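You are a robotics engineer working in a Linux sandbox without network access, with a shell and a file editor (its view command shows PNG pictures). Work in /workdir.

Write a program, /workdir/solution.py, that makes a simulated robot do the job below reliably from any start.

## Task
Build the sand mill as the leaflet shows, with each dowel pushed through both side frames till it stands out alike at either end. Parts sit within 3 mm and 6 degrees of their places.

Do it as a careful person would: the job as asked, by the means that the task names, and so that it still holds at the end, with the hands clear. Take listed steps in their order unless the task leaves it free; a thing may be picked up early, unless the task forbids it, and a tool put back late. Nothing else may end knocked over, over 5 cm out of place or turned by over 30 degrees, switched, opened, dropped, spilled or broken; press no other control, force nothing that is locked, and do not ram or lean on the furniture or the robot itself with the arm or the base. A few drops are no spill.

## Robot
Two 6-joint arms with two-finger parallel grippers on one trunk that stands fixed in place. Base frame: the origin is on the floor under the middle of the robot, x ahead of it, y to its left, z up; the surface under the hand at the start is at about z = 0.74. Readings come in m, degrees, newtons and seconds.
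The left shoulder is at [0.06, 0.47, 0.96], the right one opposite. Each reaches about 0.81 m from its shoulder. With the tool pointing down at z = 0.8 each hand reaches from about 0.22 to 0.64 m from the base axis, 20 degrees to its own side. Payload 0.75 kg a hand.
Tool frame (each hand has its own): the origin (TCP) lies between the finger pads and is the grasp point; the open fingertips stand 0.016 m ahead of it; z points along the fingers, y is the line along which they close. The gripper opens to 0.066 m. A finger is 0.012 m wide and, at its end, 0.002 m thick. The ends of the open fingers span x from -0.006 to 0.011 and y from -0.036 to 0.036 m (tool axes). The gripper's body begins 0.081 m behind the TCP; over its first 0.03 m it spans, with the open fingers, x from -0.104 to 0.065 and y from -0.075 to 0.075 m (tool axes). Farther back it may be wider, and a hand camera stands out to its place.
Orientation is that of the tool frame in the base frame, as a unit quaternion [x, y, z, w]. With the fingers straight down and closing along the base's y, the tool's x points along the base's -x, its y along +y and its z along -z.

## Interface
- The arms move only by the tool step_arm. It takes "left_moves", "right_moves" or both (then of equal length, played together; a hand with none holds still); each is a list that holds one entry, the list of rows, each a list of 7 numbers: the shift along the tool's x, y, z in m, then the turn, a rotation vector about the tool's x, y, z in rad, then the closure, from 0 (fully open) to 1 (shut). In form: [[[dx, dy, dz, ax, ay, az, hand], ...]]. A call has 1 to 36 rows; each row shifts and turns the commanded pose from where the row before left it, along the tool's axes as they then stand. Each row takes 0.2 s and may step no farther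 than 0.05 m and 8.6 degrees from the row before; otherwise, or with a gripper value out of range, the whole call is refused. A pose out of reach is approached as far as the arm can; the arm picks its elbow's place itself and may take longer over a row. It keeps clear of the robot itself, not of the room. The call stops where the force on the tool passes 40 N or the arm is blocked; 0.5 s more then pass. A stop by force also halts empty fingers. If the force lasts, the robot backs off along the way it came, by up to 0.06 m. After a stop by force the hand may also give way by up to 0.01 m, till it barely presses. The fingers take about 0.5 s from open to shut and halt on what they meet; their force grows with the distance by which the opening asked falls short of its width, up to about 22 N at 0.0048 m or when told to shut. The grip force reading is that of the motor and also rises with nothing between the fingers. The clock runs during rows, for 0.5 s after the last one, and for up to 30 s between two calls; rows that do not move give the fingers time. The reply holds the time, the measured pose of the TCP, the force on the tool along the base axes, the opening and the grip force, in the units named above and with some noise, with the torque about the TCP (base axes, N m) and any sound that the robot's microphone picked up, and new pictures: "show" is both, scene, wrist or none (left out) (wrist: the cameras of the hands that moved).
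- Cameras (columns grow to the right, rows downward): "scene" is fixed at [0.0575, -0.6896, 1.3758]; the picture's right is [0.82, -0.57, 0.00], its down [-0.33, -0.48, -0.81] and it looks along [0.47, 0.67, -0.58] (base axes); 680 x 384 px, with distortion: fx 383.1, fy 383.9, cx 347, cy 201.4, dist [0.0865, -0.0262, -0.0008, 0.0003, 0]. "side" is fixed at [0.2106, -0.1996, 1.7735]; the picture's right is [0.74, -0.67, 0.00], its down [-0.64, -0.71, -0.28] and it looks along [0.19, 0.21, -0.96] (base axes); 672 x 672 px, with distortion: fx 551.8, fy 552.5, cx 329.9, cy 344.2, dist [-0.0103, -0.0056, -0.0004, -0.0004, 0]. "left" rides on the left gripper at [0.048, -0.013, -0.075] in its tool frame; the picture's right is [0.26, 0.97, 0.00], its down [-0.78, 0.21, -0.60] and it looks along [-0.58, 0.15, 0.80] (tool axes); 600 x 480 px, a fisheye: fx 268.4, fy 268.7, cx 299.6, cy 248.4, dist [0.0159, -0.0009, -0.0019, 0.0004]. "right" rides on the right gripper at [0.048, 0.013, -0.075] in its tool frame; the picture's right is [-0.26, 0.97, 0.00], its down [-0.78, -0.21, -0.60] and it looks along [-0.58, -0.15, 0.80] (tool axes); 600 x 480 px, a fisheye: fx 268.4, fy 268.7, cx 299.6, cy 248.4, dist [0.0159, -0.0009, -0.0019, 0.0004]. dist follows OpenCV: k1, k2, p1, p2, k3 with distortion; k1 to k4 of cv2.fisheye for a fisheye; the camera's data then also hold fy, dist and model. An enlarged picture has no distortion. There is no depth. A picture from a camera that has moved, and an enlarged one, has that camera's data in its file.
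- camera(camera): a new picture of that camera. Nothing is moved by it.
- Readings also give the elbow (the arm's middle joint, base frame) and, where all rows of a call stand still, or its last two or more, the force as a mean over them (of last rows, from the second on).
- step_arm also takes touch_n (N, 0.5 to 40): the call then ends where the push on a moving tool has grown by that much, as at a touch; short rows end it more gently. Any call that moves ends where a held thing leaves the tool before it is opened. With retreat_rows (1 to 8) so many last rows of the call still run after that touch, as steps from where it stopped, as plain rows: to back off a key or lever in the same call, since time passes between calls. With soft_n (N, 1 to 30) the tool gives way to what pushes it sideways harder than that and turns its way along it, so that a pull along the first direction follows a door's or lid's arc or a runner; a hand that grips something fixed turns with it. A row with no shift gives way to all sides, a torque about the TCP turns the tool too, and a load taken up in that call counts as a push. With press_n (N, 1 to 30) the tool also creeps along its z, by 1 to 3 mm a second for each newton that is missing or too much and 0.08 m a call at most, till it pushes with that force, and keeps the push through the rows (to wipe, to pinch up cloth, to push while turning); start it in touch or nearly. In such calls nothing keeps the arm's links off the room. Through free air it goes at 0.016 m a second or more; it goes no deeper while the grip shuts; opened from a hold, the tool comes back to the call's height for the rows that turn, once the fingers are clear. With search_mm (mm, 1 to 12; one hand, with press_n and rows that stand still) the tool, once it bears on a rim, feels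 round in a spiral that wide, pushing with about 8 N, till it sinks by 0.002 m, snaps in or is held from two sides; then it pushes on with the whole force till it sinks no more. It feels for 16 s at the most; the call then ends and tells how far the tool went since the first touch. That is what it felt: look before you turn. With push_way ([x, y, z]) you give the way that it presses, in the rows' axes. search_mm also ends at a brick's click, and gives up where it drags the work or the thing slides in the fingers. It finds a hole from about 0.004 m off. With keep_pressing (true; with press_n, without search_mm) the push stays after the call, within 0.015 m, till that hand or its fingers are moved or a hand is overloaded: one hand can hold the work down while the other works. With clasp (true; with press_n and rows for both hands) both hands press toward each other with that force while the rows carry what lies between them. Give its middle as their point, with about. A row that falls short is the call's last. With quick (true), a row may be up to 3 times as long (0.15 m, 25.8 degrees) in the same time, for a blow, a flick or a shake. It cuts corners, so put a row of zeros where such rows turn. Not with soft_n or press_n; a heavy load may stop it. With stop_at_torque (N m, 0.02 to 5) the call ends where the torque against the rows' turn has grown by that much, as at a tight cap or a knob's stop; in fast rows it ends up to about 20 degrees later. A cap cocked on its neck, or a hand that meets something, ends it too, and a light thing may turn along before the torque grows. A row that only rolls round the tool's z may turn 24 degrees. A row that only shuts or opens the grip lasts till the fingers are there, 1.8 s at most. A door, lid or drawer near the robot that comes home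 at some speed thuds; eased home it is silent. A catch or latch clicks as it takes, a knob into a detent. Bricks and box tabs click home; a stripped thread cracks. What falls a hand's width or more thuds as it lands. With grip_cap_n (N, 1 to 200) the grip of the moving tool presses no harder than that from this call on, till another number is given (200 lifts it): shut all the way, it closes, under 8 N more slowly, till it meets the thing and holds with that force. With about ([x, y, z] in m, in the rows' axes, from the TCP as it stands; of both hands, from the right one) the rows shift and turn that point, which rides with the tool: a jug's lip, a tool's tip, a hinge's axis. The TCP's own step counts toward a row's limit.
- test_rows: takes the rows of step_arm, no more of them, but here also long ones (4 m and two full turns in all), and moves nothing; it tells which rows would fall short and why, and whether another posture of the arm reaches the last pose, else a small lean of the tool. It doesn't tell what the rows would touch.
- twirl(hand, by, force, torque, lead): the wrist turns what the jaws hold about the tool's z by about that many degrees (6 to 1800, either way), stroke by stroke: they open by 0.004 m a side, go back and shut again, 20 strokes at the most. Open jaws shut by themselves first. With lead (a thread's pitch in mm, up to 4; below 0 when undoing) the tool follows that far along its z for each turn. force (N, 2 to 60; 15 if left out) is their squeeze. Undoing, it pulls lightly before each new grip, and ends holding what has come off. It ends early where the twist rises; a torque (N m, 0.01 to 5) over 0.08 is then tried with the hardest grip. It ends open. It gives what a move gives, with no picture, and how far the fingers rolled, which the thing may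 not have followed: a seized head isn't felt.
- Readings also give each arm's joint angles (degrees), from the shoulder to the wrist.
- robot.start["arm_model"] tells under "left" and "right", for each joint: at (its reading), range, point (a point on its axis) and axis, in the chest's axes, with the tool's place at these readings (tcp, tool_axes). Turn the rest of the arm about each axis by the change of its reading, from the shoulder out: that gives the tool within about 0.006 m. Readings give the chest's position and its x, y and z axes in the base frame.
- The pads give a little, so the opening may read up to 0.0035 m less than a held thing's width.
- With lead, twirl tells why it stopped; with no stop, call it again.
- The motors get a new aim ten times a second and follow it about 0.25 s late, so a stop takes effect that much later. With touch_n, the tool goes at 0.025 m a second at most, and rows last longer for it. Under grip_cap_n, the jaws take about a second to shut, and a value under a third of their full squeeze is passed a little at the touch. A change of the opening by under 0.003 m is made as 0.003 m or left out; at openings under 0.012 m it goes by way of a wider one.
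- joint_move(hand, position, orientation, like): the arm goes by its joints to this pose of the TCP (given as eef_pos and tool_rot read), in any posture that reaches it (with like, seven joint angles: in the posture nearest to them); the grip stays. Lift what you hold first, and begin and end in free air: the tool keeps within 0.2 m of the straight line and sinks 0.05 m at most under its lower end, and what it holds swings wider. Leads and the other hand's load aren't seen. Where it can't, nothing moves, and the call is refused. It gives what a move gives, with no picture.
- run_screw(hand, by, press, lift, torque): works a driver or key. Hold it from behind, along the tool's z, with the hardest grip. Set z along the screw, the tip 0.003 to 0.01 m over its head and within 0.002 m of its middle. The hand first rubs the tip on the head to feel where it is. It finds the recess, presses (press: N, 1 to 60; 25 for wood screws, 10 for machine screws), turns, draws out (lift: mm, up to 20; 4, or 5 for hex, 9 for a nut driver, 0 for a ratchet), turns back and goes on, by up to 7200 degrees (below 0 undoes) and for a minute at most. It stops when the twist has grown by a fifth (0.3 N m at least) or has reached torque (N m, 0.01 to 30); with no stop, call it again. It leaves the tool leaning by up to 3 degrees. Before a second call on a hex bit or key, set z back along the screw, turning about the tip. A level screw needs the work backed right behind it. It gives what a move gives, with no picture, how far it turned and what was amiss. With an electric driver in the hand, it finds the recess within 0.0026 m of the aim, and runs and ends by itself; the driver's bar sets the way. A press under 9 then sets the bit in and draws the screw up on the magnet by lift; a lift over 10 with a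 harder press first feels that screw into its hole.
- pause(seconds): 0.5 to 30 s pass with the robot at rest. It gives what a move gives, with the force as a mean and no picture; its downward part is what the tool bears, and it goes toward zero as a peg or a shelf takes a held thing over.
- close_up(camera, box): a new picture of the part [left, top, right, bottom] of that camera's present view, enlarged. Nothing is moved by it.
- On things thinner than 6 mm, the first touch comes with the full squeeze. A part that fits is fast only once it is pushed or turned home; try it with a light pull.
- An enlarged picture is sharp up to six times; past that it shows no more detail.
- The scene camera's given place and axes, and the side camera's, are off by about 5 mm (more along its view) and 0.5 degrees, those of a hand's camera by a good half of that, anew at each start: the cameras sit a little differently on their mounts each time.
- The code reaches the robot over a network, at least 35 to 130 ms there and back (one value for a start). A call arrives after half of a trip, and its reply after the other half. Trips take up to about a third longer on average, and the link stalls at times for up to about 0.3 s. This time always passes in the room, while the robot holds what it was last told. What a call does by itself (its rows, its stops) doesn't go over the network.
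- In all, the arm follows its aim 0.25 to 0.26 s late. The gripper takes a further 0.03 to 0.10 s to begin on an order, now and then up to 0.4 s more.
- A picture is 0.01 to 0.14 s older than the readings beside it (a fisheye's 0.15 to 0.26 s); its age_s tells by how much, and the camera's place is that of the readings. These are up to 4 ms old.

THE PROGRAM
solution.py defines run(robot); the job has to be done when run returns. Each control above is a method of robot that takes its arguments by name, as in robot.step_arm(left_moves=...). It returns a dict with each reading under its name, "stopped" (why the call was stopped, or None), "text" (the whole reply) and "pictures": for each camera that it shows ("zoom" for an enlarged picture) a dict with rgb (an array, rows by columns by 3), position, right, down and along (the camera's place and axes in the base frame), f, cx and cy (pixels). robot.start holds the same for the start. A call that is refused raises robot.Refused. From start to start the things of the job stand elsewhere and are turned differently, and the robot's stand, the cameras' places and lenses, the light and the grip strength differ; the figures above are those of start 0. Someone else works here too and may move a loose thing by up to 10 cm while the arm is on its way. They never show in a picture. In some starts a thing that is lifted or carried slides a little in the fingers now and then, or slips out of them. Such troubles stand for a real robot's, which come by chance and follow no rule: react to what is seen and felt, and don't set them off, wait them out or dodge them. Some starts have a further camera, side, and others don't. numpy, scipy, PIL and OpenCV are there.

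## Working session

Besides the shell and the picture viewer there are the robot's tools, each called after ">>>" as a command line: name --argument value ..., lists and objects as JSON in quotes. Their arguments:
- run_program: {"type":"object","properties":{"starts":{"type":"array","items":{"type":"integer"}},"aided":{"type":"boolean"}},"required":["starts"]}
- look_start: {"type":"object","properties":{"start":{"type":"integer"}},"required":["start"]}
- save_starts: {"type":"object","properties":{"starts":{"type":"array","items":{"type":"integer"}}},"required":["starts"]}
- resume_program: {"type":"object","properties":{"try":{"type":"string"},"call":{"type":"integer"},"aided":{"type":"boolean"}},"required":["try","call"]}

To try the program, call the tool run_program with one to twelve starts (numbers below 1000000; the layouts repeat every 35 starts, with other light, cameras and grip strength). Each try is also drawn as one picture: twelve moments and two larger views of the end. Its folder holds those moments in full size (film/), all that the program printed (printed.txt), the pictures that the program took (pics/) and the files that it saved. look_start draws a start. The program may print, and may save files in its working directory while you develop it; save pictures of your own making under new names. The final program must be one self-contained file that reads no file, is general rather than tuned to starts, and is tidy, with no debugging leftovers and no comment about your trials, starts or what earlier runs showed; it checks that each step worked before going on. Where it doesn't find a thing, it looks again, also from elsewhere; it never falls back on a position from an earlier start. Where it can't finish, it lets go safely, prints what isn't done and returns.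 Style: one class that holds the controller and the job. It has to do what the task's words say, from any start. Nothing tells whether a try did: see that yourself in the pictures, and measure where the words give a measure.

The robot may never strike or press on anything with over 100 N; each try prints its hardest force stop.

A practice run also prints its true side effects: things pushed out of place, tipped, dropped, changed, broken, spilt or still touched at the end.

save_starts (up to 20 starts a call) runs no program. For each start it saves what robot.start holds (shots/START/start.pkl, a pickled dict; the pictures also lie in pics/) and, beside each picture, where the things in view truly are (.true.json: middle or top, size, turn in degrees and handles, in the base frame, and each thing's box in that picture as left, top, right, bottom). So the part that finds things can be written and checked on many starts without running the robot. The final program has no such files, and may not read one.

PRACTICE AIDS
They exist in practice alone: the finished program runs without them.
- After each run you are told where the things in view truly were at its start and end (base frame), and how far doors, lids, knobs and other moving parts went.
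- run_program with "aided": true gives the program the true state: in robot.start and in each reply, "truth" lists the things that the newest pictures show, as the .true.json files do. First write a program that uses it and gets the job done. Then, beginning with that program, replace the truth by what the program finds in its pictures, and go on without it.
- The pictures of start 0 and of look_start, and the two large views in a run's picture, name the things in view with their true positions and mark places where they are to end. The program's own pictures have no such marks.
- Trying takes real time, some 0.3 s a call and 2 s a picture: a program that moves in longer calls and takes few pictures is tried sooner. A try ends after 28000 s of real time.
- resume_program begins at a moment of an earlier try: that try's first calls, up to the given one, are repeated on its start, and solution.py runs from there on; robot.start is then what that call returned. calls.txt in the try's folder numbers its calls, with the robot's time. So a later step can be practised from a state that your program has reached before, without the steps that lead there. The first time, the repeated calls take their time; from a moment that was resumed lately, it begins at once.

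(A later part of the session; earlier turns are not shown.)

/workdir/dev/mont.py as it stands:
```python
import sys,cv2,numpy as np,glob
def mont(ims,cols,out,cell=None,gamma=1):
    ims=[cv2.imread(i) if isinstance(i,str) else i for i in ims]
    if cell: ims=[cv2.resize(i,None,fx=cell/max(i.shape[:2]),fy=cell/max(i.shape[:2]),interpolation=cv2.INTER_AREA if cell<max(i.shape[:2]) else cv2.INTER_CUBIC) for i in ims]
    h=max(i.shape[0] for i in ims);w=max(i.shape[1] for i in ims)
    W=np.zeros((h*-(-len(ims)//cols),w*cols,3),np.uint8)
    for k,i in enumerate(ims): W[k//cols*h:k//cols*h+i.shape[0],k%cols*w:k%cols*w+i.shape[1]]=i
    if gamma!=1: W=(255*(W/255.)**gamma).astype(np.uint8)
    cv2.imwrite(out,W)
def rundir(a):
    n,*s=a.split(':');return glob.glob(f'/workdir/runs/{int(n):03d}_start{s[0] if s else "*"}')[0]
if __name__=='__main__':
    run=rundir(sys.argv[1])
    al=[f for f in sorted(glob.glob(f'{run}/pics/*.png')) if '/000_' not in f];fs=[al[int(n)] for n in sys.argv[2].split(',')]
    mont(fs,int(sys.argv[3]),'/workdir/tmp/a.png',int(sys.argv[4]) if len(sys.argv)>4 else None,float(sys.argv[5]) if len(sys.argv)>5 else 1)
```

```bash
cd /workdir && cat src/g_plan.py src/h_handle.py
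```

```text
    # ------------------------------------------------------------ finding room

    def things(self, but=()):
        """The shapes of all that stands on the table."""
        return [(SHAPES[kind], self.place(name)) for name, kind in self.kind.items()
                if name not in but and self.parent[name] not in HANDS]

    def other_arm(self, hand, but=()):
        """The shapes of the other arm and its load."""
        load = self.held(OTHER[hand])
        return self.arm_shapes(OTHER[hand]) + ([] if load in (None, *but) else [(SHAPES[self.kind[load]], self.place(load))])

    def surroundings(self, hand=None, but=()):
        """The shapes of the furniture and the things, and, for a hand, of the other arm and its load.
        While something is still to be found, the table is taken to be filled up to its height."""
        shapes = [(FURNITURE, np.eye(4)), *self.things(but)]
        height = 190 if self.missing("frame") or not self.surveyed else 60 * bool(self.missing(*HOLDS))
        return shapes + ([(UNKNOWN, shift(z=height)), *self.other_arm(hand, but)] if hand else [])

    def obstacles(self, hand=None, but=(), more=()):
        return boxes_of([*self.surroundings(hand, but), *more])

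    def gaps(self, hand, q, boxes, opening=None):
        """For each posture, how near the arm comes to the boxes: as it is now, or empty and opened so far."""
        balls, load = hand_balls(hand, self.opening[hand] if opening is None else opening), self.held(hand)
        if load and opening is None:
            points = apply(self.local[load], SHAPES[self.kind[load]]["points"])
            balls = np.vstack([balls, np.c_[points, np.zeros(len(points))]])
        _, elbow, wrist, T = chain(q + self.offsets[hand])
        forearm = elbow[..., None, :] + np.linspace(0, 0.85, 6)[:, None] * (wrist - elbow)[..., None, :]
        points = apply(self.place(hand + " stand"), np.concatenate([apply(T, balls[:, :3]), forearm], -2))
        return (box_gaps(points, boxes) - np.r_[balls[:, 3], [0.04] * 6]).min(-1)

    def load_risk(self, hand, q):
        """What it would cost if a load slipped in these postures: from high up, by the table's edge, or onto the mill."""
        name = self.held(hand)
        if name is None:
            return np.zeros(q.shape[:-1])
        points = apply(self.tool(hand, q) @ self.local[name], SHAPES[self.kind[name]]["points"].mean(0))
        edge = (points[..., :2] @ self.table[:, :2].T + self.table[:, 2]).max(-1)
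        risk = 4 * np.clip(1 + edge / 0.1, 0, 2) ** 2 + np.maximum(points[..., 2] - TABLE_TOP, 0) * (20 if name in WHEELS else 8)
        if self.fitted:
            beside = (np.abs(apply(inv(self.place("base")), points)[..., :2]) - [0.1, 0.055]).max(-1)
            risk += 3 * np.clip(1 - beside / 0.05, 0, 1)
        return risk

    def waypoints(self, hand, ends, count):
        """Postures that a way between two might lead by: near either one, or somewhere between them."""
        tools = self.tool(hand, ends)
        up, back = np.array([(25, 0), (50, 0), (90, 0), (150, 0), (0, 50), (50, 70)]).T[..., None]
        near = (shift(z=up) @ tools @ shift(z=-back)).reshape(-1, 4, 4)
        share = np.clip(self.dice.uniform(-0.4, 1.4, (2, count, 1)), 0, 1)
        mixed = ends[0] + share[0] * (ends[1] - ends[0])
        mixed += self.dice.normal(0, 1, (count, 6)) * self.dice.uniform(0, 1, (count, 1)) * [20, 10, 15, 15, 15, 30] * DEG
        places = tools[0, :3, 3] + share[1] * (tools[1] - tools[0])[:3, 3] + self.dice.normal(0, 0.06, (count, 3)) * [1, 1, 0]
        places[:, 2] += self.dice.uniform(0, 0.25, count)
        turned = pose(places, self.tool(hand, mixed)[:, :3, :3])
        mixed[:, 1] -= self.dice.uniform(5, 50, count) * DEG
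        nodes = np.vstack([self.joints(hand, np.concatenate([near, turned])), mixed[:count // 2], PARKED[hand]])
        return nodes[np.isfinite(strain(nodes))]

    def route(self, hand, goal, rounds=3):
        """Postures to go by, so that the arm keeps its distance all the way; None if none are found.
        Close to either end it may be about as near to a thing as it is there."""
        ends, groups = np.array([self.q[hand], goal]), {}
        for shape in self.surroundings(hand):
            room = self.gaps(hand, ends, boxes_of([shape])).clip(max=CLEARANCE + 2 * MM)
            groups.setdefault(tuple(room // (4 * MM)), []).append(shape)
        tools, groups = self.tool(hand, ends), [(boxes, self.gaps(hand, ends, boxes)) for boxes in map(boxes_of, groups.values())]

        def clear(q):
            apart = norm((self.tool(hand, q)[:, None] - tools)[..., :3, :] @ [0.05, 0.05, 0.05, 1])
            return np.all([*(self.gaps(hand, q, boxes) > (room - give + slope * apart).min(1).clip(max=clearance)
                             for boxes, room in groups),
                           self.load_risk(hand, q) < self.load_risk(hand, ends).max() + daring,
                           wrist_reach(q) > min(wrist_reach(ends).min(), 0.07) - 0.01], 0)

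        for count, give, slope, clearance, daring in ROUTE_ROUNDS[:rounds]:
            nodes = self.waypoints(hand, ends, count)
            nodes = np.vstack([ends, nodes[clear(nodes)]])
            lengths, middles = (np.abs(nodes - nodes[:, None]) * [3, 3, 2, 1, 1, 1]).max(-1) + 0.5, (nodes + nodes[:, None]) / 2
            risk, centres = self.load_risk(hand, middles), forward(middles)[..., :3, 3]
            costs = lengths * (1 + risk + (risk.diagonal() + risk.diagonal()[:, None]) / 2)
            places = centres.diagonal().T
            samples, checked = np.float32([centres, (centres + places) / 2, (centres + places[:, None]) / 2]), set()
            for _ in range(count):
                distances, before = dijkstra(costs, indices=1, return_predecessors=True)
                if np.isinf(distances[0]):
                    break
                stops = [0]
                while stops[-1] != 1:
                    stops.append(before[stops[-1]])
                legs = {*zip(stops, stops[1:])}
                for a, b in legs - checked:
                    path = between(nodes[a], nodes[b], int(lengths[a, b] * 12))
                    blocked = path[~clear(path)]
                    if len(blocked):
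                        # Other legs that lead past the same place are likely to be blocked too.
                        near = norm(samples - np.float32(forward(blocked[len(blocked) // 2])[:3, 3])).min(0)
                        costs *= 1 + 0.5 * np.exp(-(near / 0.05) ** 2)
                        costs[a, b] = costs[b, a] = np.inf
                    else:
                        checked.add((a, b))
                if legs <= checked:
                    return nodes[stops[1:]]
        return None

    def efforts(self, hand, tools, widths, extra, boxes, away):
        """The cost of working at each tool pose: with open fingers from behind, and laden along `away`."""
        backs = tools @ shift(z=-np.array([0, 20, 60]).reshape((3,) + (1,) * (tools.ndim - 2)))
        q = self.joints(hand, np.concatenate([backs, (pose(backing(tools, away)) @ tools)[None]]))
        cost = strain(q).mean(0) + extra + 0.6 * (1 + tools[..., 2, 2])
        cost[~(np.abs(q - q[0]).max((0, -1)) < 40 * DEG) | (backs[2, ..., 2, 3] < TABLE_TOP + 0.02)] = np.inf
        cost[cost > np.sort(cost, None)[:1500][-1]] = np.inf
        widths = np.broadcast_to(widths, cost.shape)
        for width in np.unique(widths[np.isfinite(cost)]):
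            some = np.isfinite(cost) & (widths == width)
            gap = self.gaps(hand, q[:, some], boxes, min(width + SLACK, FULL_OPENING)).min(0)
            cost[some] += np.where(gap > -2 * MM, 2 * np.maximum(1 - gap / (6 * MM), 0) ** 2 + 8 * (gap < 0.5 * MM), np.inf)
        return cost

    def scatter(self, hand, tools):
        """A cost for the finest work: the straighter the elbow, the less exactly the arm comes to rest."""
        return 6 * np.nan_to_num(np.maximum(75 * DEG - self.joints(hand, tools)[..., 2], 0) / (30 * DEG)) ** 2

    def worth(self, name, targets, away, hands=HANDS, extra=0):
        """For each hand and hold, the cost of putting the part at the best of these targets."""
        kind = self.kind[name]
        holds, boxes = HOLDS[kind], self.obstacles(but=[name])
        tools = targets[:, None, None] @ symmetries(kind)[:, None] @ holds["tool"]
        extra = np.reshape(extra, (-1, 1, 1)) + holds["cost"]
        return {hand: self.efforts(hand, tools, holds["width"], extra + (0 if hand in hands else np.inf), boxes, away)
                .min((0, 1)) for hand in HANDS}

    def passes(self, kind, giver, tool, width, value):
        """The cost of each hold (symmetry by hold) for the hand that takes over from one at that tool pose."""
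        holds, boxes = HOLDS[kind], boxes_of(hand_shapes(giver, tool, width + SLACK))
        tools = symmetries(kind, 15)[:, None] @ holds["tool"]
        cost = np.zeros(tools.shape[:2]) + value + holds["cost"] / 2
        for j in np.flatnonzero(np.isfinite(value)):
            balls = hand_balls(OTHER[giver], min(holds["width"][j] + SLACK, FULL_OPENING))
            gap = (box_gaps(apply(tools[:, j], balls[:, :3]), boxes) - balls[:, 3]).min(-1)
            cost[:, j] += np.where(gap > 12 * MM, 4 + 2 * np.maximum(1 - gap / 0.05, 0), np.inf)
        return cost

    def with_passes(self, kind, value, rounds):
        """The worth of each hold if the part may be passed from hand to hand first."""
        holds = HOLDS[kind]
        for _ in range(rounds):
            value = {hand: np.minimum(value[hand], holds["cost"] + [self.passes(kind, hand, tool, width, value[OTHER[hand]]).min()
                                                                    for tool, width in zip(holds["tool"], holds["width"])])
                     for hand in HANDS}
        return value

    def best_grasp(self, name, value, hands):
        """The cost, the hand, the hold and the tool's pose (in the part's axes), and how far that is askew."""
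        kind = self.kind[name]
        holds, boxes = HOLDS[kind], self.obstacles()
        best = (np.inf, None, None, None, None)
        for skew in range(0, 37, 6):
            if best[0] < skew ** 2 / 12 + min((value[hand].min() for hand in hands), default=0):
                break
            reaches = holds["width"] / 2 * np.sin(skew * DEG) < 16.5 - holds["pad"][:, 2] / MM
            penalty = np.where(reaches, skew ** 2 / 12, np.inf)
            askew = pose(holds["pad"]) @ about(0, sorted({skew, -skew}))[:, None] @ pose(-holds["pad"])
            grasps = (symmetries(kind)[:, None] @ holds["tool"])[:, None] @ askew
            for hand in hands:
                cost = self.efforts(hand, self.place(name) @ grasps, holds["width"], value[hand] + penalty, boxes, LIFT * Z)
                i, k, j = np.unravel_index(cost.argmin(), cost.shape)
                if cost[i, k, j] < best[0]:
                    best = (cost[i, k, j], hand, j, grasps[i, k, j], askew[k, j])
        return best

    # ------------------------------------------------------------ handling parts

    def travel(self, hand, stops):
        for stop in stops:
            path = between(self.q[hand], stop, 16)
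            narrow = self.gaps(hand, path, self.obstacles(hand)).min() < 0.7 * CLEARANCE
            self.follow(hand, path[1:], 0.5 if narrow or self.held(hand) in WHEELS else 1)

    def go(self, hand, goal, make_way=True):
        """Moves an arm through free air to a posture. The other arm steps aside if it has to."""
        if np.allclose(goal, self.q[hand], atol=0.7 * DEG):
            return
        if not np.isfinite(goal).all():
            raise Setback(f"the {hand} arm is too short")
        taken = make_way and self.gaps(hand, goal, boxes_of(self.other_arm(hand))) < 15 * MM
        stops = None if taken else self.route(hand, goal, 1 if make_way else 3)
        if stops is None and make_way:
            self.step_aside(OTHER[hand], hand_shapes(hand, self.tool(hand, goal), FULL_OPENING))
            stops = self.route(hand, goal)
        if stops is None:
            raise Setback(f"the {hand} arm finds no way")
        self.travel(hand, stops)

    def step_aside(self, hand, keep_clear=()):
        """Takes an arm out of the other's way. A load stays over the table, on the arm's own side."""
        if hand in self.firm or self.held(hand) in self.fitted:
            return
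        if not self.held(hand):
            return self.go(hand, PARKED[hand], False)
        places = self.dice.uniform((0.25, 0.15, 0.82), (0.55, 0.55, 1.05), (600, 3)) * [1, SIDE[hand], 1]
        q = self.joints(hand, pose(places, spin(2, self.dice.normal(0, 0.6, 600)) @ self.place(hand)[:3, :3]))
        q = q[np.isfinite(strain(q))]
        gap = self.gaps(hand, q, self.obstacles(hand, more=keep_clear))
        cost = strain(q) + self.load_risk(hand, q) + 0.5 * np.abs(q - self.q[hand]).max(1) - 50 * gap
        cost -= 8 * SIDE[hand] * self.tool(hand, q)[:, 1, 3]
        self.go(hand, q[cost.argmin()], False)

    def clear_for(self, hand, tools, opening):
        """Has the other arm step aside if it is near these poses of the tool."""
        other = OTHER[hand]
        if self.gaps(hand, self.joints(hand, tools), boxes_of(self.arm_shapes(other)), opening).min() < 1.5 * CLEARANCE:
            self.step_aside(other, [shape for tool in tools for shape in hand_shapes(hand, tool, FULL_OPENING)])

    def watch(self, hand, focus, names, keep_clear=()):
        """Brings a hand to where it sees these parts well. False if it finds no such place."""
        if self.closure[hand] and not self.held(hand):
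            self.set_opening(hand, FULL_OPENING)
        for k, q in enumerate(self.viewpoints(hand, focus, names, keep_clear)[:5]):
            stops = [] if np.allclose(q, self.q[hand], atol=0.7 * DEG) else self.route(hand, q, 1 + k // 2)
            if stops is not None:
                self.travel(hand, stops)
                return True
        return False

    def grip(self, hand, name, hold, grasp, askew=np.eye(4)):
        """Goes to a part, looking at it on the way in, and shuts the fingers on it."""
        width = HOLDS[self.kind[name]]["width"][hold]
        opening = min(width + SLACK, FULL_OPENING)
        back = self.joints(hand, self.place(name) @ grasp @ shift(z=-60))
        wide = self.gaps(hand, back, self.obstacles(hand), FULL_OPENING) > 8 * MM
        self.set_opening(hand, FULL_OPENING if wide else opening)
        self.go(hand, back, self.parent[name] not in HANDS)
        if not self.look(hand, name, close=True)[0]:
            raise Setback(f"the {name} isn't where it was", name)
        self.set_opening(hand, opening)
        self.line(hand, self.place(name) @ grasp @ shift(z=-20), 0.5)
        if self.look(hand, name)[0] is False:
            raise Setback(f"the {name} isn't where it was", name)
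        self.trim(hand, self.place(name) @ grasp, 1.5)
        self.set_opening(hand, 0, 4)
        if not width - 5 < self.opening[hand] < width + 7:
            raise Setback(f"the fingers missed the {name}", name)
        self.attach(name, hand)
        self.hold[hand], self.gripped[hand] = hold, self.opening[hand]
        square = grasp @ inv(askew)
        self.local[name] = exp(log(self.local[name] @ square) * [1, 0, 1, 0, 1, 0]) @ inv(square)
        self.loosen(name, spread(1, 1.5))
        if name in self.dowels and grasp[1, 3] > 0:
            self.turn_round(name)

    def check_hold(self, hand, mm=1.0, degrees=1.5):
        """Measures anew how the part lies in the fingers."""
        name = self.held(hand)
        self.loosen(name, self.slip(name, mm, degrees))
        if self.look(hand, name)[0] is False:
            raise Setback(f"the {name} has slipped", name)

    def pick(self, hand, name, hold, grasp, askew):
        self.clear_for(hand, self.place(name) @ grasp @ shift(z=[0, -60]), FULL_OPENING)
        self.grip(hand, name, hold, grasp, askew)
        height = self.place(name)[2, 3] + LIFT
        for _ in range(2):
            if self.place(name)[2, 3] < height - 7 * MM:
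                self.line(hand, pose((height - self.place(name)[2, 3]) * Z) @ self.place(hand), 0.2, False)
                self.check_hold(hand, 2, 3)

    def draw_back(self, hand, length):
        """Draws the tool straight back by so many millimetres, or as far as the arm can."""
        tools = self.place(hand) @ shift(z=-np.linspace(0, length, 12))
        q = self.joints(hand, tools)
        reach = np.cumprod(np.abs(np.diff(q, axis=0)).max(1) < 15 * DEG).sum()
        self.line(hand, tools[reach], 0.4)

    def let_go(self, hand, parent, back=50, steady=None):
        """Opens the fingers and draws them back. Loose between them, a part is first steadied at that pose."""
        name, width = self.held(hand), self.opening[hand] + 1
        tool = None if steady is None else self.bring(hand, steady)
        self.attach(name, parent)
        if steady is not None:
            self.set_opening(hand, width + 3.5)
            self.trim(hand, pose(2 * MM * Z) @ tool, 1.0, 0.1)
            self.local[name] = inv(self.place(parent)) @ steady
        self.set_opening(hand, width + SLACK, 3)
        self.draw_back(hand, back)
        self.loosen(name, spread(0.7, 1))

    def hand_over(self, giver, value):
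        """Passes a part to the other hand, in the air over the table."""
        name, taker = self.held(giver), OTHER[giver]
        kind, boxes = self.kind[name], self.obstacles(but=[name])
        cost = self.passes(kind, giver, inv(self.local[name]), self.opening[giver] + 1, value[taker])
        best = np.argsort(cost, None)[:min(24, np.isfinite(cost).sum())]
        turns, takes = np.unravel_index(best, cost.shape)
        grasps = symmetries(kind, 15)[turns] @ HOLDS[kind]["tool"][takes]
        places = pose(self.dice.uniform((0.26, -0.25, 0.8), (0.55, 0.25, 1.1), (12000, 3)),
                      Rotation.random(12000, self.dice).as_matrix())
        giving = self.joints(giver, places @ inv(self.local[name]) @ shift(z=[[0], [-50]]))
        ease = strain(giving).mean(0) + 0.3 * np.nan_to_num(np.abs(giving[0] - self.q[giver]).max(1))
        some = np.argsort(ease)[:min(2000, np.isfinite(ease).sum())]
        places, giving = places[some], giving[:, some]
        taking = self.joints(taker, places[:, None] @ grasps @ shift(z=[[[0]], [[-60]]]))
        total = (ease[some] + 0.8 * self.load_risk(giver, giving[0]))[:, None] + strain(taking).mean(0) + cost.ravel()[best]
        total += 0.2 * np.nan_to_num(np.abs(taking[0] - PARKED[taker]).max(-1))
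        total += np.where(np.abs(taking[0] - taking[1]).max(-1) < 30 * DEG, 0, np.inf)
        order = np.argsort(total, None)[:min(3000, np.isfinite(total).sum())]
        for first in range(0, len(order), 100):
            k, g = np.unravel_index(order[first:first + 100], total.shape)
            gap = np.minimum(self.gaps(giver, giving[:, k], boxes), self.gaps(taker, taking[:, k, g], boxes, FULL_OPENING))
            clear = np.flatnonzero(gap.min(0) > 1.3 * CLEARANCE)
            if len(clear):
                k, g = k[clear[0]], g[clear[0]]
                break
        else:
            raise Setback(f"the {name} can't be passed on")
        self.clear_for(giver, self.tool(giver, giving[:, k]), None)
        self.go(giver, giving[0, k])
        self.check_hold(giver)
        self.grip(taker, name, takes[g], grasps[g])
        self.set_opening(giver, self.opening[giver] + SLACK + 1, 3)
        self.draw_back(giver, 50)
        self.check_hold(taker, 2, 4)

    def fetch(self, name, value):
        """Gets a part into a hand in one of the holds that are worth most. Gives the hand."""
        kind, free = self.kind[name], [hand for hand in HANDS if self.held(hand) in (None, name)]
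        ahead = self.with_passes(kind, value, 2 * (len(free) - 1))
        if self.parent[name] not in HANDS:
            cost, hand, *grasp = self.best_grasp(name, ahead, free)
            if np.isinf(cost) and len(free) < 2:
                self.empty_hands()
                return self.fetch(name, value)
            if np.isinf(cost):
                raise Setback(f"the {name} is out of reach", name)
            self.pick(hand, name, *grasp)
        for rounds in (1, 0) if len(free) == 2 else ():
            hand = self.parent[name]
            if self.hold[hand] is None or value[hand][self.hold[hand]] > ahead[hand][self.hold[hand]]:
                ahead = self.with_passes(kind, value, rounds)
                self.hand_over(hand, ahead)
        return self.parent[name]

    def move(self, name, spots, costs=0):
        """Sets a part down on the table, at the handiest of these poses."""
        hand = self.fetch(name, self.worth(name, spots, LIFT * Z, extra=costs))
        goals = spots[:, None] @ symmetries(self.kind[name])
        cost = self.efforts(hand, self.bring(hand, goals), self.opening[hand] + 1, np.reshape(costs, (-1, 1)),
                            self.obstacles(but=[name]), LIFT * Z)
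        if np.isinf(cost.min()):
            self.hold[hand] = None
            raise Setback(f"there is no room to set the {name} down")
        goal = goals[np.unravel_index(cost.argmin(), cost.shape)]
        tools = self.bring(hand, shift(z=[0, 35]) @ goal)
        self.clear_for(hand, tools, None)
        self.go(hand, self.joints(hand, tools[1]))
        self.check_hold(hand)
        self.line(hand, self.bring(hand, shift(z=7) @ goal), 0.3)
        self.line(hand, self.bring(hand, shift(z=-1) @ goal), 0.1, False)
        self.let_go(hand, None)
        self.ground(name, 12)
        self.loosen(name, self.jolt(name) / 4)
        if self.look(hand, name, close=True)[0] is False:
            raise Setback(f"the {name} didn't stay where it was put", name)

    def put_aside(self, name, taker=None):
        """Sets a part down in a free place that the work doesn't need; for a taker, where that hand can pick it up."""
        kind = self.kind[name]
        rest, turn, _ = RESTING[kind][kind in ("frame", "deck", "dowel")]
        x, y, turns = np.meshgrid(np.arange(240, 640, 25), np.arange(-500, 501, 25), np.arange(0, 2 * turn + 1, 30)[:-1 if turn else 1])
        spots = shift(x.ravel(), y.ravel(), TABLE_TOP / MM) @ about(2, turns.ravel()) @ rest
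        points = apply(spots, SHAPES[kind]["points"])
        gap = box_gaps(points, boxes_of(self.things([name]) + self.reserved)).min(1)
        costs = 3 * np.maximum(1 - gap / 0.07, 0) ** 2 + 2 * norm(spots[:, :2, 3] - self.place(name)[:2, 3])
        costs[(gap < 0.02) | ~within(self.table, points, 0.04).all(1)] = np.inf
        tools = spots[:, None] @ symmetries(kind, 30) @ HOLDS[kind]["tool"][0]
        costs += np.min([strain(self.joints(hand, tools)) - 2 * tools[..., 2, 2] + 2 for hand in ([taker] if taker else HANDS)], (0, 2))
        some = np.argsort(costs)[:min(600, np.isfinite(costs).sum()):6]
        if taker:
            costs[some] += self.efforts(taker, tools[some], HOLDS[kind]["width"][0], 0, self.obstacles(but=[name]), LIFT * Z).min(1)
        self.move(name, spots[some], costs[some])

    def lay_down(self, hand):
        """Lets go of a load just above a free part of the table, whichever way it lies in the fingers."""
        name, count = self.held(hand), 3000
        tools = pointing(*self.dice.uniform((-180, 0, -180), (180, 90, 180), (count, 3)).T)
        points = apply(tools @ self.local[name], SHAPES[self.kind[name]]["points"])
        places = np.c_[self.dice.uniform((0.25, -0.5), (0.6, 0.5), (count, 2)), TABLE_TOP + 6 * MM - points[..., 2].min(1)]
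        tools = pose(places) @ tools
        q = self.joints(hand, shift(z=[[0], [40]]) @ tools)
        some = np.flatnonzero(np.isfinite(strain(q)).all(0))
        gap = box_gaps(points[some] + places[some, None], boxes_of(self.things([name]) + self.reserved)).min(1)
        cost = strain(q[0, some]) + self.load_risk(hand, q[0, some]) + 20 * places[some, 2] - 60 * gap
        cost[self.gaps(hand, q[0, some], self.obstacles(hand, [name]), self.opening[hand] + SLACK) < 8 * MM] += 100
        self.go(hand, q[1, some[cost.argmin()]])
        self.line(hand, tools[some[cost.argmin()]], 0.2, False)
        self.let_go(hand, None)
```

```bash
cd /workdir && cat src/h_site.py src/d_holds.py && cat dev/log.sh
```

```text
    # ------------------------------------------------------------ the building site

    def at_hand(self, wheel, hand):
        """Whether that hand can pick the wheel up by its discs, as it has to be held in the mill."""
        value = {hand: np.where(np.arange(len(HOLDS[wheel]["cost"])) == 0, 0, np.inf)}
        return self.best_grasp(wheel, value, [hand])[0] < 5

    def push_plan(self, site, hole, hands, boxes):
        """The best way to push a dowel into that hole with the base at that pose, while the other hand braces:
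        the cost, the pushing hand, the way that it pushes, and the room that both hands need."""
        braces, openings, extra = BRACES["pin" in hole]
        best = (np.inf, None, None, [])
        for hand, turn in product(hands, about(2, [0, 180])):
            way = (site @ turn)[:3, 1]
            tools = site @ shift(HOLES[hole][0], 0, HOLES[hole][1]) @ turn @ about(1, range(0, 360, 15)) @ PUSHING
            costs = self.efforts(hand, tools, 10, self.scatter(hand, tools) / 2, boxes, 0.1 * way)
            cost, tool = np.sort(costs)[:2].mean(), tools[costs.argmin()]
            if cost < best[0]:
                room = [shape for back in (0, 0.035, 0.07, 0.1) for shape in hand_shapes(hand, pose(-back * way) @ tool, 24)]
                tools = site @ turn @ shift(y=5) @ braces
                costs = self.efforts(OTHER[hand], tools, openings - SLACK, extra, joined(boxes, boxes_of(room)), 0 * Z)
                room += hand_shapes(OTHER[hand], tools[costs.argmin()], openings[costs.argmin()])
                best = min(best, (cost + np.sort(costs)[:2].mean() / 2, hand, way, room), key=lambda plan: plan[0])
        return best

    def site_cost(self, site, holder, boxes, limit):
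        """How hard the dowels are to put in with the base at that pose, and the room that the hands need for it."""
        total, room = 0, []
        for hole, (x, z) in HOLES.items():
            cost, _, _, shapes = self.push_plan(site, hole, [OTHER[holder]] if "axle" in hole else HANDS, boxes)
            if "axle" in hole:
                tools = site @ shift(x, 0, z) @ symmetries("red") @ HOLDS["red"]["tool"][0]
                cost += np.sort(self.efforts(holder, tools, 38, self.scatter(holder, tools), boxes, 0.1 * Z))[:2].mean()
            total, room = total + cost, room + shapes
            if total > limit:
                break
        return total, room

    def choose_site(self):
        """The pose for the base at which both hands can work well, with the least to be moved out of the way."""
        x, y, turn = np.meshgrid(np.arange(280, 481, 15), np.arange(-180, 181, 15), np.arange(0, 360, 15))
        sites = np.concatenate([self.place("base") @ about(2, [0, 180]),
                                shift(x.ravel(), y.ravel(), TABLE_TOP / MM + 18) @ about(2, turn.ravel())])
        fixed = self.things(["base", *self.standing()])
        rim = apply(sites, np.array([(x, y, -12) for x in range(-100, 101, 25) for y in (-55, 0, 55)]) * MM)
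        gap = box_gaps(rim, boxes_of(fixed)).min(1)
        extra = 3 + 3 * np.maximum(1 - gap / 0.06, 0) ** 2
        extra[:2] -= 3
        extra[2:][((gap < 0.015) | ~within(self.table, rim, 0.005).all(1))[2:]] = np.inf
        for name in self.standing():
            extra += 1.5 * (box_gaps(rim, boxes_of([(SHAPES[name], self.place(name))])).min(1) < 0.04)
        sites, extra = sites[np.isfinite(extra)], extra[np.isfinite(extra)]

        def ease(hand, hole, tools, care):
            tools = (sites @ shift(HOLES[hole][0], 0, HOLES[hole][1]))[:, None] @ tools
            return (strain(self.joints(hand, tools)) + 0.6 * (1 + tools[..., 2, 2]) + care * self.scatter(hand, tools)).min(1)

        ends = (about(2, [[0], [180]]) @ about(1, range(-45, 46, 15)) @ PUSHING).reshape(-1, 4, 4)
        tops = (about(2, [[0], [180]]) @ about(1, range(-30, 31, 15)) @ HOLDS["red"]["tool"][0]).reshape(-1, 4, 4)
        extra = np.array([extra + sum(2 * (not self.at_hand(wheel, holder)) for wheel in WHEELS) for holder in HANDS])
        bounds = extra + [sum(ease(holder, hole, tops, 1) + ease(OTHER[holder], hole, ends, 0.5)
                              for hole in ("low axle", "high axle")) for holder in HANDS]
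        best, tried = (np.inf, None, None, None), 0
        for h, k in zip(*np.unravel_index(np.argsort(bounds, None), bounds.shape)):
            if bounds[h, k] + 0.7 > best[0] or (tried > 300 and best[0] < bounds[h, k] + 8):
                break
            mill = [(SHAPES["base"], sites[k]), *((SHAPES["frame"], sites[k] @ shift(y=y)) for y in (-25, 25))]
            poses, sizes = boxes_of([(SHAPES[self.kind[name]], self.place(name)) for name in self.kind
                                     if name not in ("base", *self.standing(), *NAMES["frame"])] + [(FURNITURE, np.eye(4))])
            boxes = joined((poses, sizes + 8 * MM * (sizes > 0)), boxes_of(mill))
            cost, room = self.site_cost(sites[k], HANDS[h], boxes, best[0] - extra[h, k])
            tried += 1
            if cost + extra[h, k] < best[0]:
                best = (cost + extra[h, k], sites[k], HANDS[h], room)
        say('SITE',round(best[0],1),best[1] is not None and mmdeg(best[1])[[0,1,5]],best[2],'tried',tried,'of',np.isfinite(bounds).sum())
        if best[1] is None:
            raise Setback("there is no room to build the mill")
        _, self.site, self.holder, room = best
        self.reserved = [*room, (SITE, self.site)]
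        self.orient_base(self.site)

    def clear_site(self):
        """Moves the parts aside that stand where the mill or the hands will be."""
        for name in self.standing():
            if box_gaps(apply(self.place(name), SHAPES[name]["points"]), boxes_of(self.reserved)).min() < 0.01:
                self.put_aside(name, self.holder if name in WHEELS else None)

    def place_base(self):
        for _ in range(4):
            if self.parent["base"] is None:
                self.choose_site()
                self.clear_site()
                if np.allclose(self.site, self.place("base"), atol=0.01):
                    return
                self.review()
                self.clear_site()
            x, y, turn = np.array(np.meshgrid((0, -8, 8), (0, -8, 8), (0, -5, 5))).reshape(3, -1)
            self.move("base", self.site @ shift(x, y) @ about(2, turn), 0.3 * (np.abs(x) + np.abs(y) + np.abs(turn)))
        raise Setback("the base doesn't come to a good place")


# ---------------------------------------------------------------- ways to hold the parts

SLACK = 14


def pinches(points, closing, way, width, bite, tilts, cost=0.0, rolls=(0, 180)):
    """Holds that close along an axis on one of these points. The fingers come along the given way, or
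    tilted about that axis, and their tips reach past the point by the bite."""
    axes = pose(turn=np.column_stack([np.cross(closing, way), closing, way]))
    pad = np.array([3.5, 0, 16 - bite])
    return [(shift(*point) @ axes @ about(1, tilt) @ about(2, roll) @ shift(*-pad), width, pad * MM, cost)
            for point in points for tilt in tilts for roll in rolls]


def hold_set(kind, holds, axis=None, flip=None):
    """Keeps the holds in which the hand is clear of the part. A round part has an axis; flip is an axis
    about which half a turn leaves the part as it was."""
    own = boxes_of([(SHAPES[kind], np.eye(4))])
    kept = []
    for hold in holds:
        balls = hand_balls("left", min(hold[1] + SLACK, FULL_OPENING))
        if (box_gaps(apply(hold[0], balls[:, :3]), own) - balls[:, 3]).min() > 1.5 * MM:
            kept.append(hold)
    return dict(zip(("tool", "width", "pad", "cost"), map(np.array, zip(*kept))), axis=axis, flip=flip)


def symmetries(kind, step=10):
    holds = HOLDS[kind]
    turns = np.eye(4)[None] if holds["axis"] is None else about(holds["axis"], np.arange(0, 360, step))
    return turns if holds["flip"] is None else np.concatenate([turns, turns @ about(holds["flip"], 180)])


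def wheel_holds(kind):
    return hold_set(kind, pinches([(0, 0, 22)], Y, -Z, 38, 6, [0], rolls=[0])
                    + pinches([(0, -16, 0)], X, Y, 56, 8, (0, 20, 40), 1), axis=1, flip=2)


def cup_holds(kind, height, bite):
    return hold_set(kind, pinches([(0, 0, height)], X, -Z, 54, bite, range(0, 181, 15)), axis=2)


# The dowel's first hold is the one that it is pushed in with: at its very end, the camera facing its tip.
HOLDS = {
    "base": hold_set("base", pinches([(0, 37.8, -5)], Y, -Z, 36.4, 4, range(-45, 46, 15))
                     + pinches([(-25, 37.8, -5), (25, 37.8, -5)], Y, -Z, 36.4, 4, range(-45, 46, 15), 1.5)
                     + pinches([(78.3, 0, -5)], X, -Z, 47.4, 4, range(-45, 46, 15), 1.5), flip=2),
    "tray": hold_set("tray", pinches([(0, 0, 21.5)], Y, -Z, 38, 4.5, range(-60, 61, 15))
                     + pinches([(-32, 0, 21), (32, 0, 21)], Y, -Z, 38, 5, range(-60, 61, 30), 1)
                     + pinches([(52.7, 0, 23)], X, -Z, 2.6, 5, range(-45, 46, 15), 2)
                     + pinches([(-32, 0, 8), (32, 0, 8)], Y, Z, 38, 5, (-30, 0, 30), 1)
                     + pinches([(-32, 16, 13.5), (32, 16, 13.5)], Z, -Y, 27, 5, (-30, 0, 30), 1), flip=2),
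    "frame": hold_set("frame", pinches([(-10, 0, 90)], Y, -Z, 6, 8, range(-30, 46, 15))
                      + pinches([(-42, 0, 92), (10, 0, 52)], Y, -Z, 6, 8, range(-30, 46, 15), 1)
                      + pinches([(-74, 0, 120), (74, 0, 120), (-74, 0, 60), (74, 0, 60)], Y, -Z, 6, 8, range(-90, 91, 45), 2)
                      + [hold for way in (Y, -Y) for hold in pinches([(5, 0, 51.5)], Z, way, 31, 1.5, (-20, 0, 20), 5)
                         + pinches([(74, 0, 90)], X, way, 32, 1.5, (-20, 0, 20), 6)]),
    "deck": hold_set("deck", pinches([(0, 0, 3)], Y, -Z, 54, 6, range(-45, 46, 15))
                     + pinches([(-25, 0, 3), (25, 0, 3)], Y, -Z, 54, 6, range(-45, 46, 15), 1)
                     + pinches([(-14, 22, 3), (-14, -22, 3)], Y, -Z, 10.5, 4, (-20, 0, 20), 2)
                     + [hold for way in (Z, -Z) for hold in
                        pinches([(-28, 0, 3), (0, 0, 3), (28, 0, 3)], Y, way, 54, 1.5, (0,), 4)]),
    "dowel": hold_set("dowel", pinches([(0, -40.5, 0)], X, -Z, 10, 6.5, [57], rolls=[0])
                      + pinches([(0, 12, 0)], X, -Z, 10, 5, range(-30, 31, 15), 0.3)
                      + pinches([(0, 40, 0)], X, -Z, 10, 5, range(-30, 31, 15), 0.6)
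                      + pinches([(0, 25, 0)], X, -Z, 10, 3, range(-30, 31, 15), 1), axis=1, flip=2),
    "yellow": wheel_holds("yellow"), "red": wheel_holds("red"),
    "hopper": cup_holds("hopper", 36, 6), "sieve": cup_holds("sieve", 14, 4)}
# The poses of the tool whose shut fingertips touch the middle of a dowel's end.
FINGERTIPS = shift(y=-48) @ pose(turn=HOLDS["dowel"]["tool"][0, :3, :3]) @ about(1, [0, -20, -10, 10]) @ shift(-8, 0, -16)
# Above the deck, there is room to grip a dowel till it is so many millimetres short of its place.
SHORT = 5
PUSHING = shift(y=-SHORT) @ HOLDS["dowel"]["tool"][0]
# A dowel is twisted to and fro by so many degrees as it is pushed; by less where there is no room.
SWINGS = (12, 9, 6)
# A wheel waits for its dowel so many millimetres off the middle, its hub close behind the nearer frame.
HUB_REACH = 1.5
# How a frame moves as it leans by one degree in its slots.
LEANING = adjoint(shift(z=-6)) @ np.r_[0, 0, 0, X * DEG]


def straddles(xs, middle, height, opening):
    """Braces from above with open fingers: the tool's pose on the base, for a push along its y; the opening; a cost."""
    return [(shift(x, middle, height) @ about(1, tilt) @ about(0, 180) @ about(2, roll) @ shift(-3.5, 0, -16), opening, 0)
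            for x in xs for tilt in range(-30, 31, 15) for roll in (0, 180)]


def props():
    """Braces with shut fingertips against the posts of the far frame."""
    tools = pointing(*np.array(np.meshgrid((-130, -110, -90, -70, -50), (60, 80), (0, 90, 180, 270))).reshape(3, -1))
    foremost = apply(tools, block(-5.5, 5.5, -2, 2, 0, 0))[..., 1].min(1)
    return [(shift(x, 28 - y, 116) @ tool @ shift(-3.5, 0, -16), 0, 2) for x in (-74, 74) for tool, y in zip(tools, foremost)]


# Bare frames are held by two tabs, each with one finger; once the deck joins them, one touch holds both.
BRACES = {decked: [np.array(column) for column in zip(*braces)] for decked, braces in (
    (False, straddles((-74, 74), 6, 157, 45.6)), (True, straddles((-35, 0, 35), -5.3, 139, FULL_OPENING) + props()))}
#!/bin/bash
# log.sh RUN[:START] from_call to_call [grep]
d=$(python3 -c "import sys;sys.path.insert(0,'/workdir/dev');from mont import rundir;print(rundir('$1'))")
grep -v "joints allow" $d/log.txt | awk -v a=${2:-0} -v b=${3:-99999} '{if(substr($1,1,1)=="["){n=substr($1,2)+0}; if(n>=a&&n<=b)print}' | sed -E 's/^\[([0-9]+) [0-9]+s\]/\1/; s/  */ /g; s/\[ /[/g; s/-?0\.([] ])/0\1/g; s/: True//; s/ sur / s/; s/ n / n/; s/ sh / /' | grep -E "${4:-.}" | grep -vE "^[0-9]+ go " | sed 's/np.float64//g; s/\(\.[0-9][0-9]\)[0-9]*/\1/g' | grep -vE '^ ' | cut -c1-${W:-150}
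```

```bash
cd /workdir && W=170 dev/log.sh 058:83 560 790 "FED|ENTERED|centred|twist|SETBACK|SITE|lined"; grep -n SITE runs/058_start83/log.txt | head
```

```text
580 lined up 1.32 ((1.40), (61.82))
595 centred 0.65 [0 0 -0.1] [0.33 -0.09 0.62]
600 lined up 1.78 ((1.27), (83.20))
610 twist 12 4.4
613 ENTERED 0.37 72.21 [-0.1 0.5] [377.2 96. 1.2]
620 centred 0.9 [-0.2 0 -0.1] [0.78 -0.22 -0.12]
620 twist 9 5.0
623 FED 0 0 left 51.8 [0.9 -71.7 -0.2 1.1 0.5] [3. -1.4 0.2] [1. 1.5] [377.6 95.9 1.2]
623 twist 9 5.0
626 FED 1 1 left 50.0 [1.1 -70.8 -0.4 1.5 0.6] [4.8 -0.3 -0.4] [1.4 2.8] [378.8 96. 1.4]
626 twist 12 -3.0
634 centred 0.7 [0.3 -0.2 0.2] [0.48 0.76 -0.21]
634 twist 12 5.0
637 FED 0 0 left 50.9 [0.7 -71.1 -0.2 0.8 0.1] [1.6 -0.9 0.4] [0.6 1.4] [379.3 95.8 1.6]
637 twist 12 5.0
640 FED 1 1 left 49.4 [1.2 -69.5 0.3 -0.4 -0.1] [3.1 0 0.9] [0.8 1.5] [379.8 95.7 1.8]
640 twist 12 -3.0
651 centred 0.85 [0 -0.2 -0.1] [0.38 -0.75 0.83]
651 twist 12 5.0
654 FED 2 0 left 51.2 [0.6 -70.7 -0.2 0.4 0.3] [2.7 -1.7 1.4] [1.2 1.2] [379.7 95.8 1.7]
654 twist 9 5.0
657 FED 3 1 left 50.2 [0.5 -70.2 0.2 1.2 0.2] [2.9 -0.9 1.5] [1.5 2. ] [380.4 95.9 1.8]
657 twist 12 -3.0
664 centred 0.65 [-0.1 -0.2 0.3] [0.3 0.06 -0.02]
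664 twist 9 5.0
667 FED 4 0 left 50.1 [0.5 -69.9 -0.1 0.1 -0.1] [1.2 -1.3 0.5] [1.2 1.6] [380.8 95.6 2. ]
667 twist 12 5.0
670 FED 5 1 left 48.6 [0.3 -68.8 -0.7 0.8 -0.5] [2.2 -0.6 0.3] [2. 2.7] [382.2 95.6 2.3]
670 twist 12 -3.0
679 centred 0.75 [0 -0.1 0 ] [0.12 0.05 0.32]
679 twist 12 5.0
682 FED 6 0 left 49.3 [1.1 -69.2 -0.5 0.7 0.8] [1.4 -1. 0.2] [1.3 1.7] [382.4 95.6 2.4]
682 twist 12 5.0
685 FED 7 1 left 47.9 [1.3 -67.7 -0.4 0.6 0.5] [3. -0.2 0.4] [1.9 2.1] [382.6 95.6 2.5]
685 twist 12 -3.0
696 centred 0.85 [-0.1 0 -0.1] [-0.44 -0.52 -0.63]
696 twist 12 5.0
699 FED 0 0 left 48.9 [0.4 -68.6 0.1 0 0 ] [1.7 -1.5 0.1] [1.2 1.3] [382.7 95.8 2.4]
699 twist 12 5.0
702 FED 1 1 left 46.5 [1.3 -66.9 -0.7 1. 0.7] [2.1 -0.6 0 ] [1.3 2.2] [383.7 95.9 2.7]
702 twist 12 5.0
705 FED 2 0 left 43.1 [1.1 -63.9 -0.8 1.3 0.8] [1. -0.2 -0.1] [0.6 2. ] [384.2 95.9 2.8]
705 twist 12 5.0
708 FED 0 0 left 41.7 [1.2 -62.9 -0.6 1.1 0.7] [1.1 0.4 -0.1] [0.9 2.8] [385.5 96.1 3.1]
708 twist 12 5.0
711 FED 1 1 left 41.0 [0.9 -62.2 -1.4 2.2 0.8] [0.9 0.4 -0.2] [1.5 3.4] [387.1 96.3 3.1]
711 twist 12 -3.0
719 centred 0.7 [0.2 -0.1 -0.3] [0.6 1. -0.68]
719 twist 12 5.0
722 FED 0 0 left 42.8 [0.3 -63.1 -0.5 0.9 -0.1] [1.2 -0.9 -0.8] [1. 1.8] [387.9 96.2 3.4]
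722 twist 12 5.0
725 FED 1 1 left 41.6 [0.6 -62.2 -0.3 0.5 0.3] [1.1 -0.4 -0.6] [1.1 2.2] [389. 96.1 3.5]
725 twist 12 -3.0
736 centred 0.85 [0 0 0] [0.42 0.13 -0.83]
736 twist 12 5.0
739 FED 2 0 left 42.8 [0.2 -62.7 -0.4 0.6 -0.1] [0.9 -1. -0.5] [1.3 1.6] [389.4 96. 3.7]
739 twist 12 5.0
742 FED 3 1 left 41.6 [0.2 -61.8 -0.3 0.6 -0.2] [1. -0.7 -0.4] [1.5 2.1] [390.5 95.9 4. ]
742 twist 12 -3.0
752 centred 0.8 [0.1 0 -0.1] [0.04 0.8 -0.33]
752 twist 12 5.0
755 FED 4 0 left 42.0 [0.3 -61.8 -0.5 0.9 -0.2] [1.4 -1.2 0 ] [1.7 1.8] [391.3 95.6 4.5]
755 twist 12 5.0
758 FED 5 1 left 40.7 [0.6 -60.8 -0.8 1.3 0.4] [1.5 -0.7 0.1] [1.9 2.5] [392.3 95.7 4.7]
758 SETBACK ("the dowel 3 doesn't go through",) ['assemble', 'g', 'g', 'axle', 'g', 'push_home'] 
759 twist 12 -5.0
763 FED 0 0 left -20.8 [-0.2 -61.5 -0.3 0.4 0 ] [0 2. 0.4] [-0.1 -0.5] [392.1 95.6 4.6]
763 twist 12 -5.0
766 FED 1 1 left -20.8 [-0.3 -63.7 0.6 -0.7 -1. ] [-0.5 4.3 0.2] [-0.1 -3. ] [392.5 95.6 4.8]
766 twist 12 3.0
773 centred 0.65 [0.2 -0.1 -0.1] [0.6 0.22 -0.06]
773 twist 12 -5.0
776 FED 2 0 left -20.4 [-0.1 -63.9 0.5 -0.6 -0.4] [1.7 3.8 1.2] [-1.1 -4. ] [391.9 94.9 4.8]
776 twist 12 -5.0
779 FED 3 1 left -20.0 [-0.4 -65.5 0.2 -0.2 -0.7] [3.2 5.5 1.9] [-0.3 -4.5] [391.1 92.7 5.1]
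779 twist 12 3.0
787 centred 0.7 [0.1 -0.2 -0.1] [0.51 0.71 -0.62]
787 twist 12 -5.0
790 FED 4 0 left -19.7 [-0.5 -65.6 0.3 -0.3 -0.7] [1.5 3.9 0.3] [0 -3.9] [390.2 91.1 5.4]
790 twist 12 -5.0
277:[24 38s] SITE 9.5 [370.  90.   0.] left tried 301 of 1431
319:[48 112s] SITE 6.4 [370.5  90.5   0.1] left tried 2 of 1404
```

```bash
cd /workdir && cat tmp/s11.py tmp/s9.py; sed -n 612,645p runs/058_start83/calls.txt | cut -c1-200; ls runs/058_start83 | head -30; ls runs/058_start83/film
```

```text
def say(*a): pass
exec(open('/workdir/dev/lib.py').read())
np.set_printoptions(precision=1,suppress=True,linewidth=220)
from mont import rundir
import glob
run,a,b=sys.argv[1],int(sys.argv[2]),int(sys.argv[3])
S=pickle.load(open(rundir(run)+'/servo.pkl','rb'))
st=pickle.load(open(sorted(glob.glob(rundir(run)+'/state_*survey.pkl'))[0],'rb'))[0]
sh=st['shoulder'];q={}
for s in S:
    q[s['hand']]=s['q1']
    if s['by']=='play' and a<=s['n']<=b:
        h=s['hand'];o=OTHER[h]
        def shapes(o,op):
            turns,elbow=chain(q[o])[:2];stand=pose(sh[o])
            return hand_shapes(o,stand@forward(q[o]),op)+[(LINK,stand@pose(elbow,turns[2])),(LINK,stand@pose(turn=turns[1]))]
        balls=hand_balls(h,10);off=s['q1']-backward(aims_for(s['q1'],0))
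        Q=s['aims']+off
        P=apply(pose(sh[h])@forward(Q),balls[:,:3])
        bx=boxes_of(shapes(o,40))
        g=box_gaps(P,bx)-balls[:,3]
        i,j=np.unravel_index(g.argmin(),g.shape)
        p=P[i,j];grad=np.array([box_gaps(np.array([p+1e-3*e]),bx)[0]-box_gaps(np.array([p-1e-3*e]),bx)[0] for e in np.eye(3)])/2e-3
        To=pose(sh[o])@forward(q[o])
        A=forward(s['aims'][-1]);free=aims_for(s['q1'],0)
        print(s['n'],'gap %.1f row %d end %.1f'%(g.min()/MM,i,g[-1].min()/MM),'ball',balls[j]/MM,'in other',apply(inv(To),p)/MM,'dir',grad,'cmd-free',(A-free)[:3,3]/MM,'tcp',(pose(sh[h])@forward(q[h]))[:3,3]/MM)
print('other axes',To[:3,:3].T,'own axes',forward(q[h])[:3,:3].T)
def say(*a): pass
exec(open('/workdir/dev/lib.py').read())
np.set_printoptions(precision=1,suppress=True,linewidth=200)
run,a,b=sys.argv[1],int(sys.argv[2]),int(sys.argv[3])
from mont import rundir
S=pickle.load(open(rundir(run)+'/servo.pkl','rb'))
for s in S:
    if a<=s['n']<=b and s['by']=='play':
        T0,T1=forward(s['q0']),forward(s['q1']);A=forward(s['aims'][-1]);free=aims_for(s['q1'],0)
        print(s['n'],s['hand'][0],s['q1']/DEG,'moved',(T1-T0)[:3,3]/MM,'cmd-free',(A-free)[:3,3]/MM,'dq',(s['aims'][-1]-backward(free))/DEG)
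612 901.3 s camera
613 901.5 s camera
614 901.7 s camera
615 903.6 s step_arm
616 905.4 s step_arm
617 907.1 s step_arm
618 908.9 s step_arm
619 910.7 s step_arm
620 912.5 s step_arm
621 915.7 s step_arm
622 915.8 s camera
623 916.0 s camera
624 919.3 s step_arm
625 919.4 s camera
626 919.6 s camera
627 922.9 s step_arm
628 923.0 s camera
629 923.2 s camera
630 923.4 s camera
631 924.3 s joint_move
632 925.1 s joint_move
633 927.3 s step_arm
634 929.1 s step_arm
635 932.3 s step_arm
636 932.4 s camera
637 932.5 s camera
638 935.9 s step_arm
639 936.0 s camera
640 936.2 s camera
641 939.6 s step_arm
642 939.7 s camera
643 940.0 s camera
644 940.2 s camera
645 941.1 s joint_move
calls.txt
film
film.png
log.txt
matches.pkl
pics
pics.pkl
printed.txt
servo.pkl
solution.py
state_1018_recover.pkl
state_1071_recover.pkl
state_108_recover.pkl
state_1122_recover.pkl
state_1179_recover.pkl
state_149_seat.pkl
state_217_seat.pkl
state_24_survey.pkl
state_263_seat.pkl
state_48_place_base.pkl
state_495_axle.pkl
state_758_axle.pkl
state_862_recover.pkl
state_914_recover.pkl
state_964_recover.pkl
state_96_seat.pkl
00_0s.png
01_87s.png
02_142s.png
03_262s.png
04_387s.png
05_593s.png
06_751s.png
07_927s.png
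08_1140s.png
09_1444s.png
10_1641s.png
11_1778s.png
```

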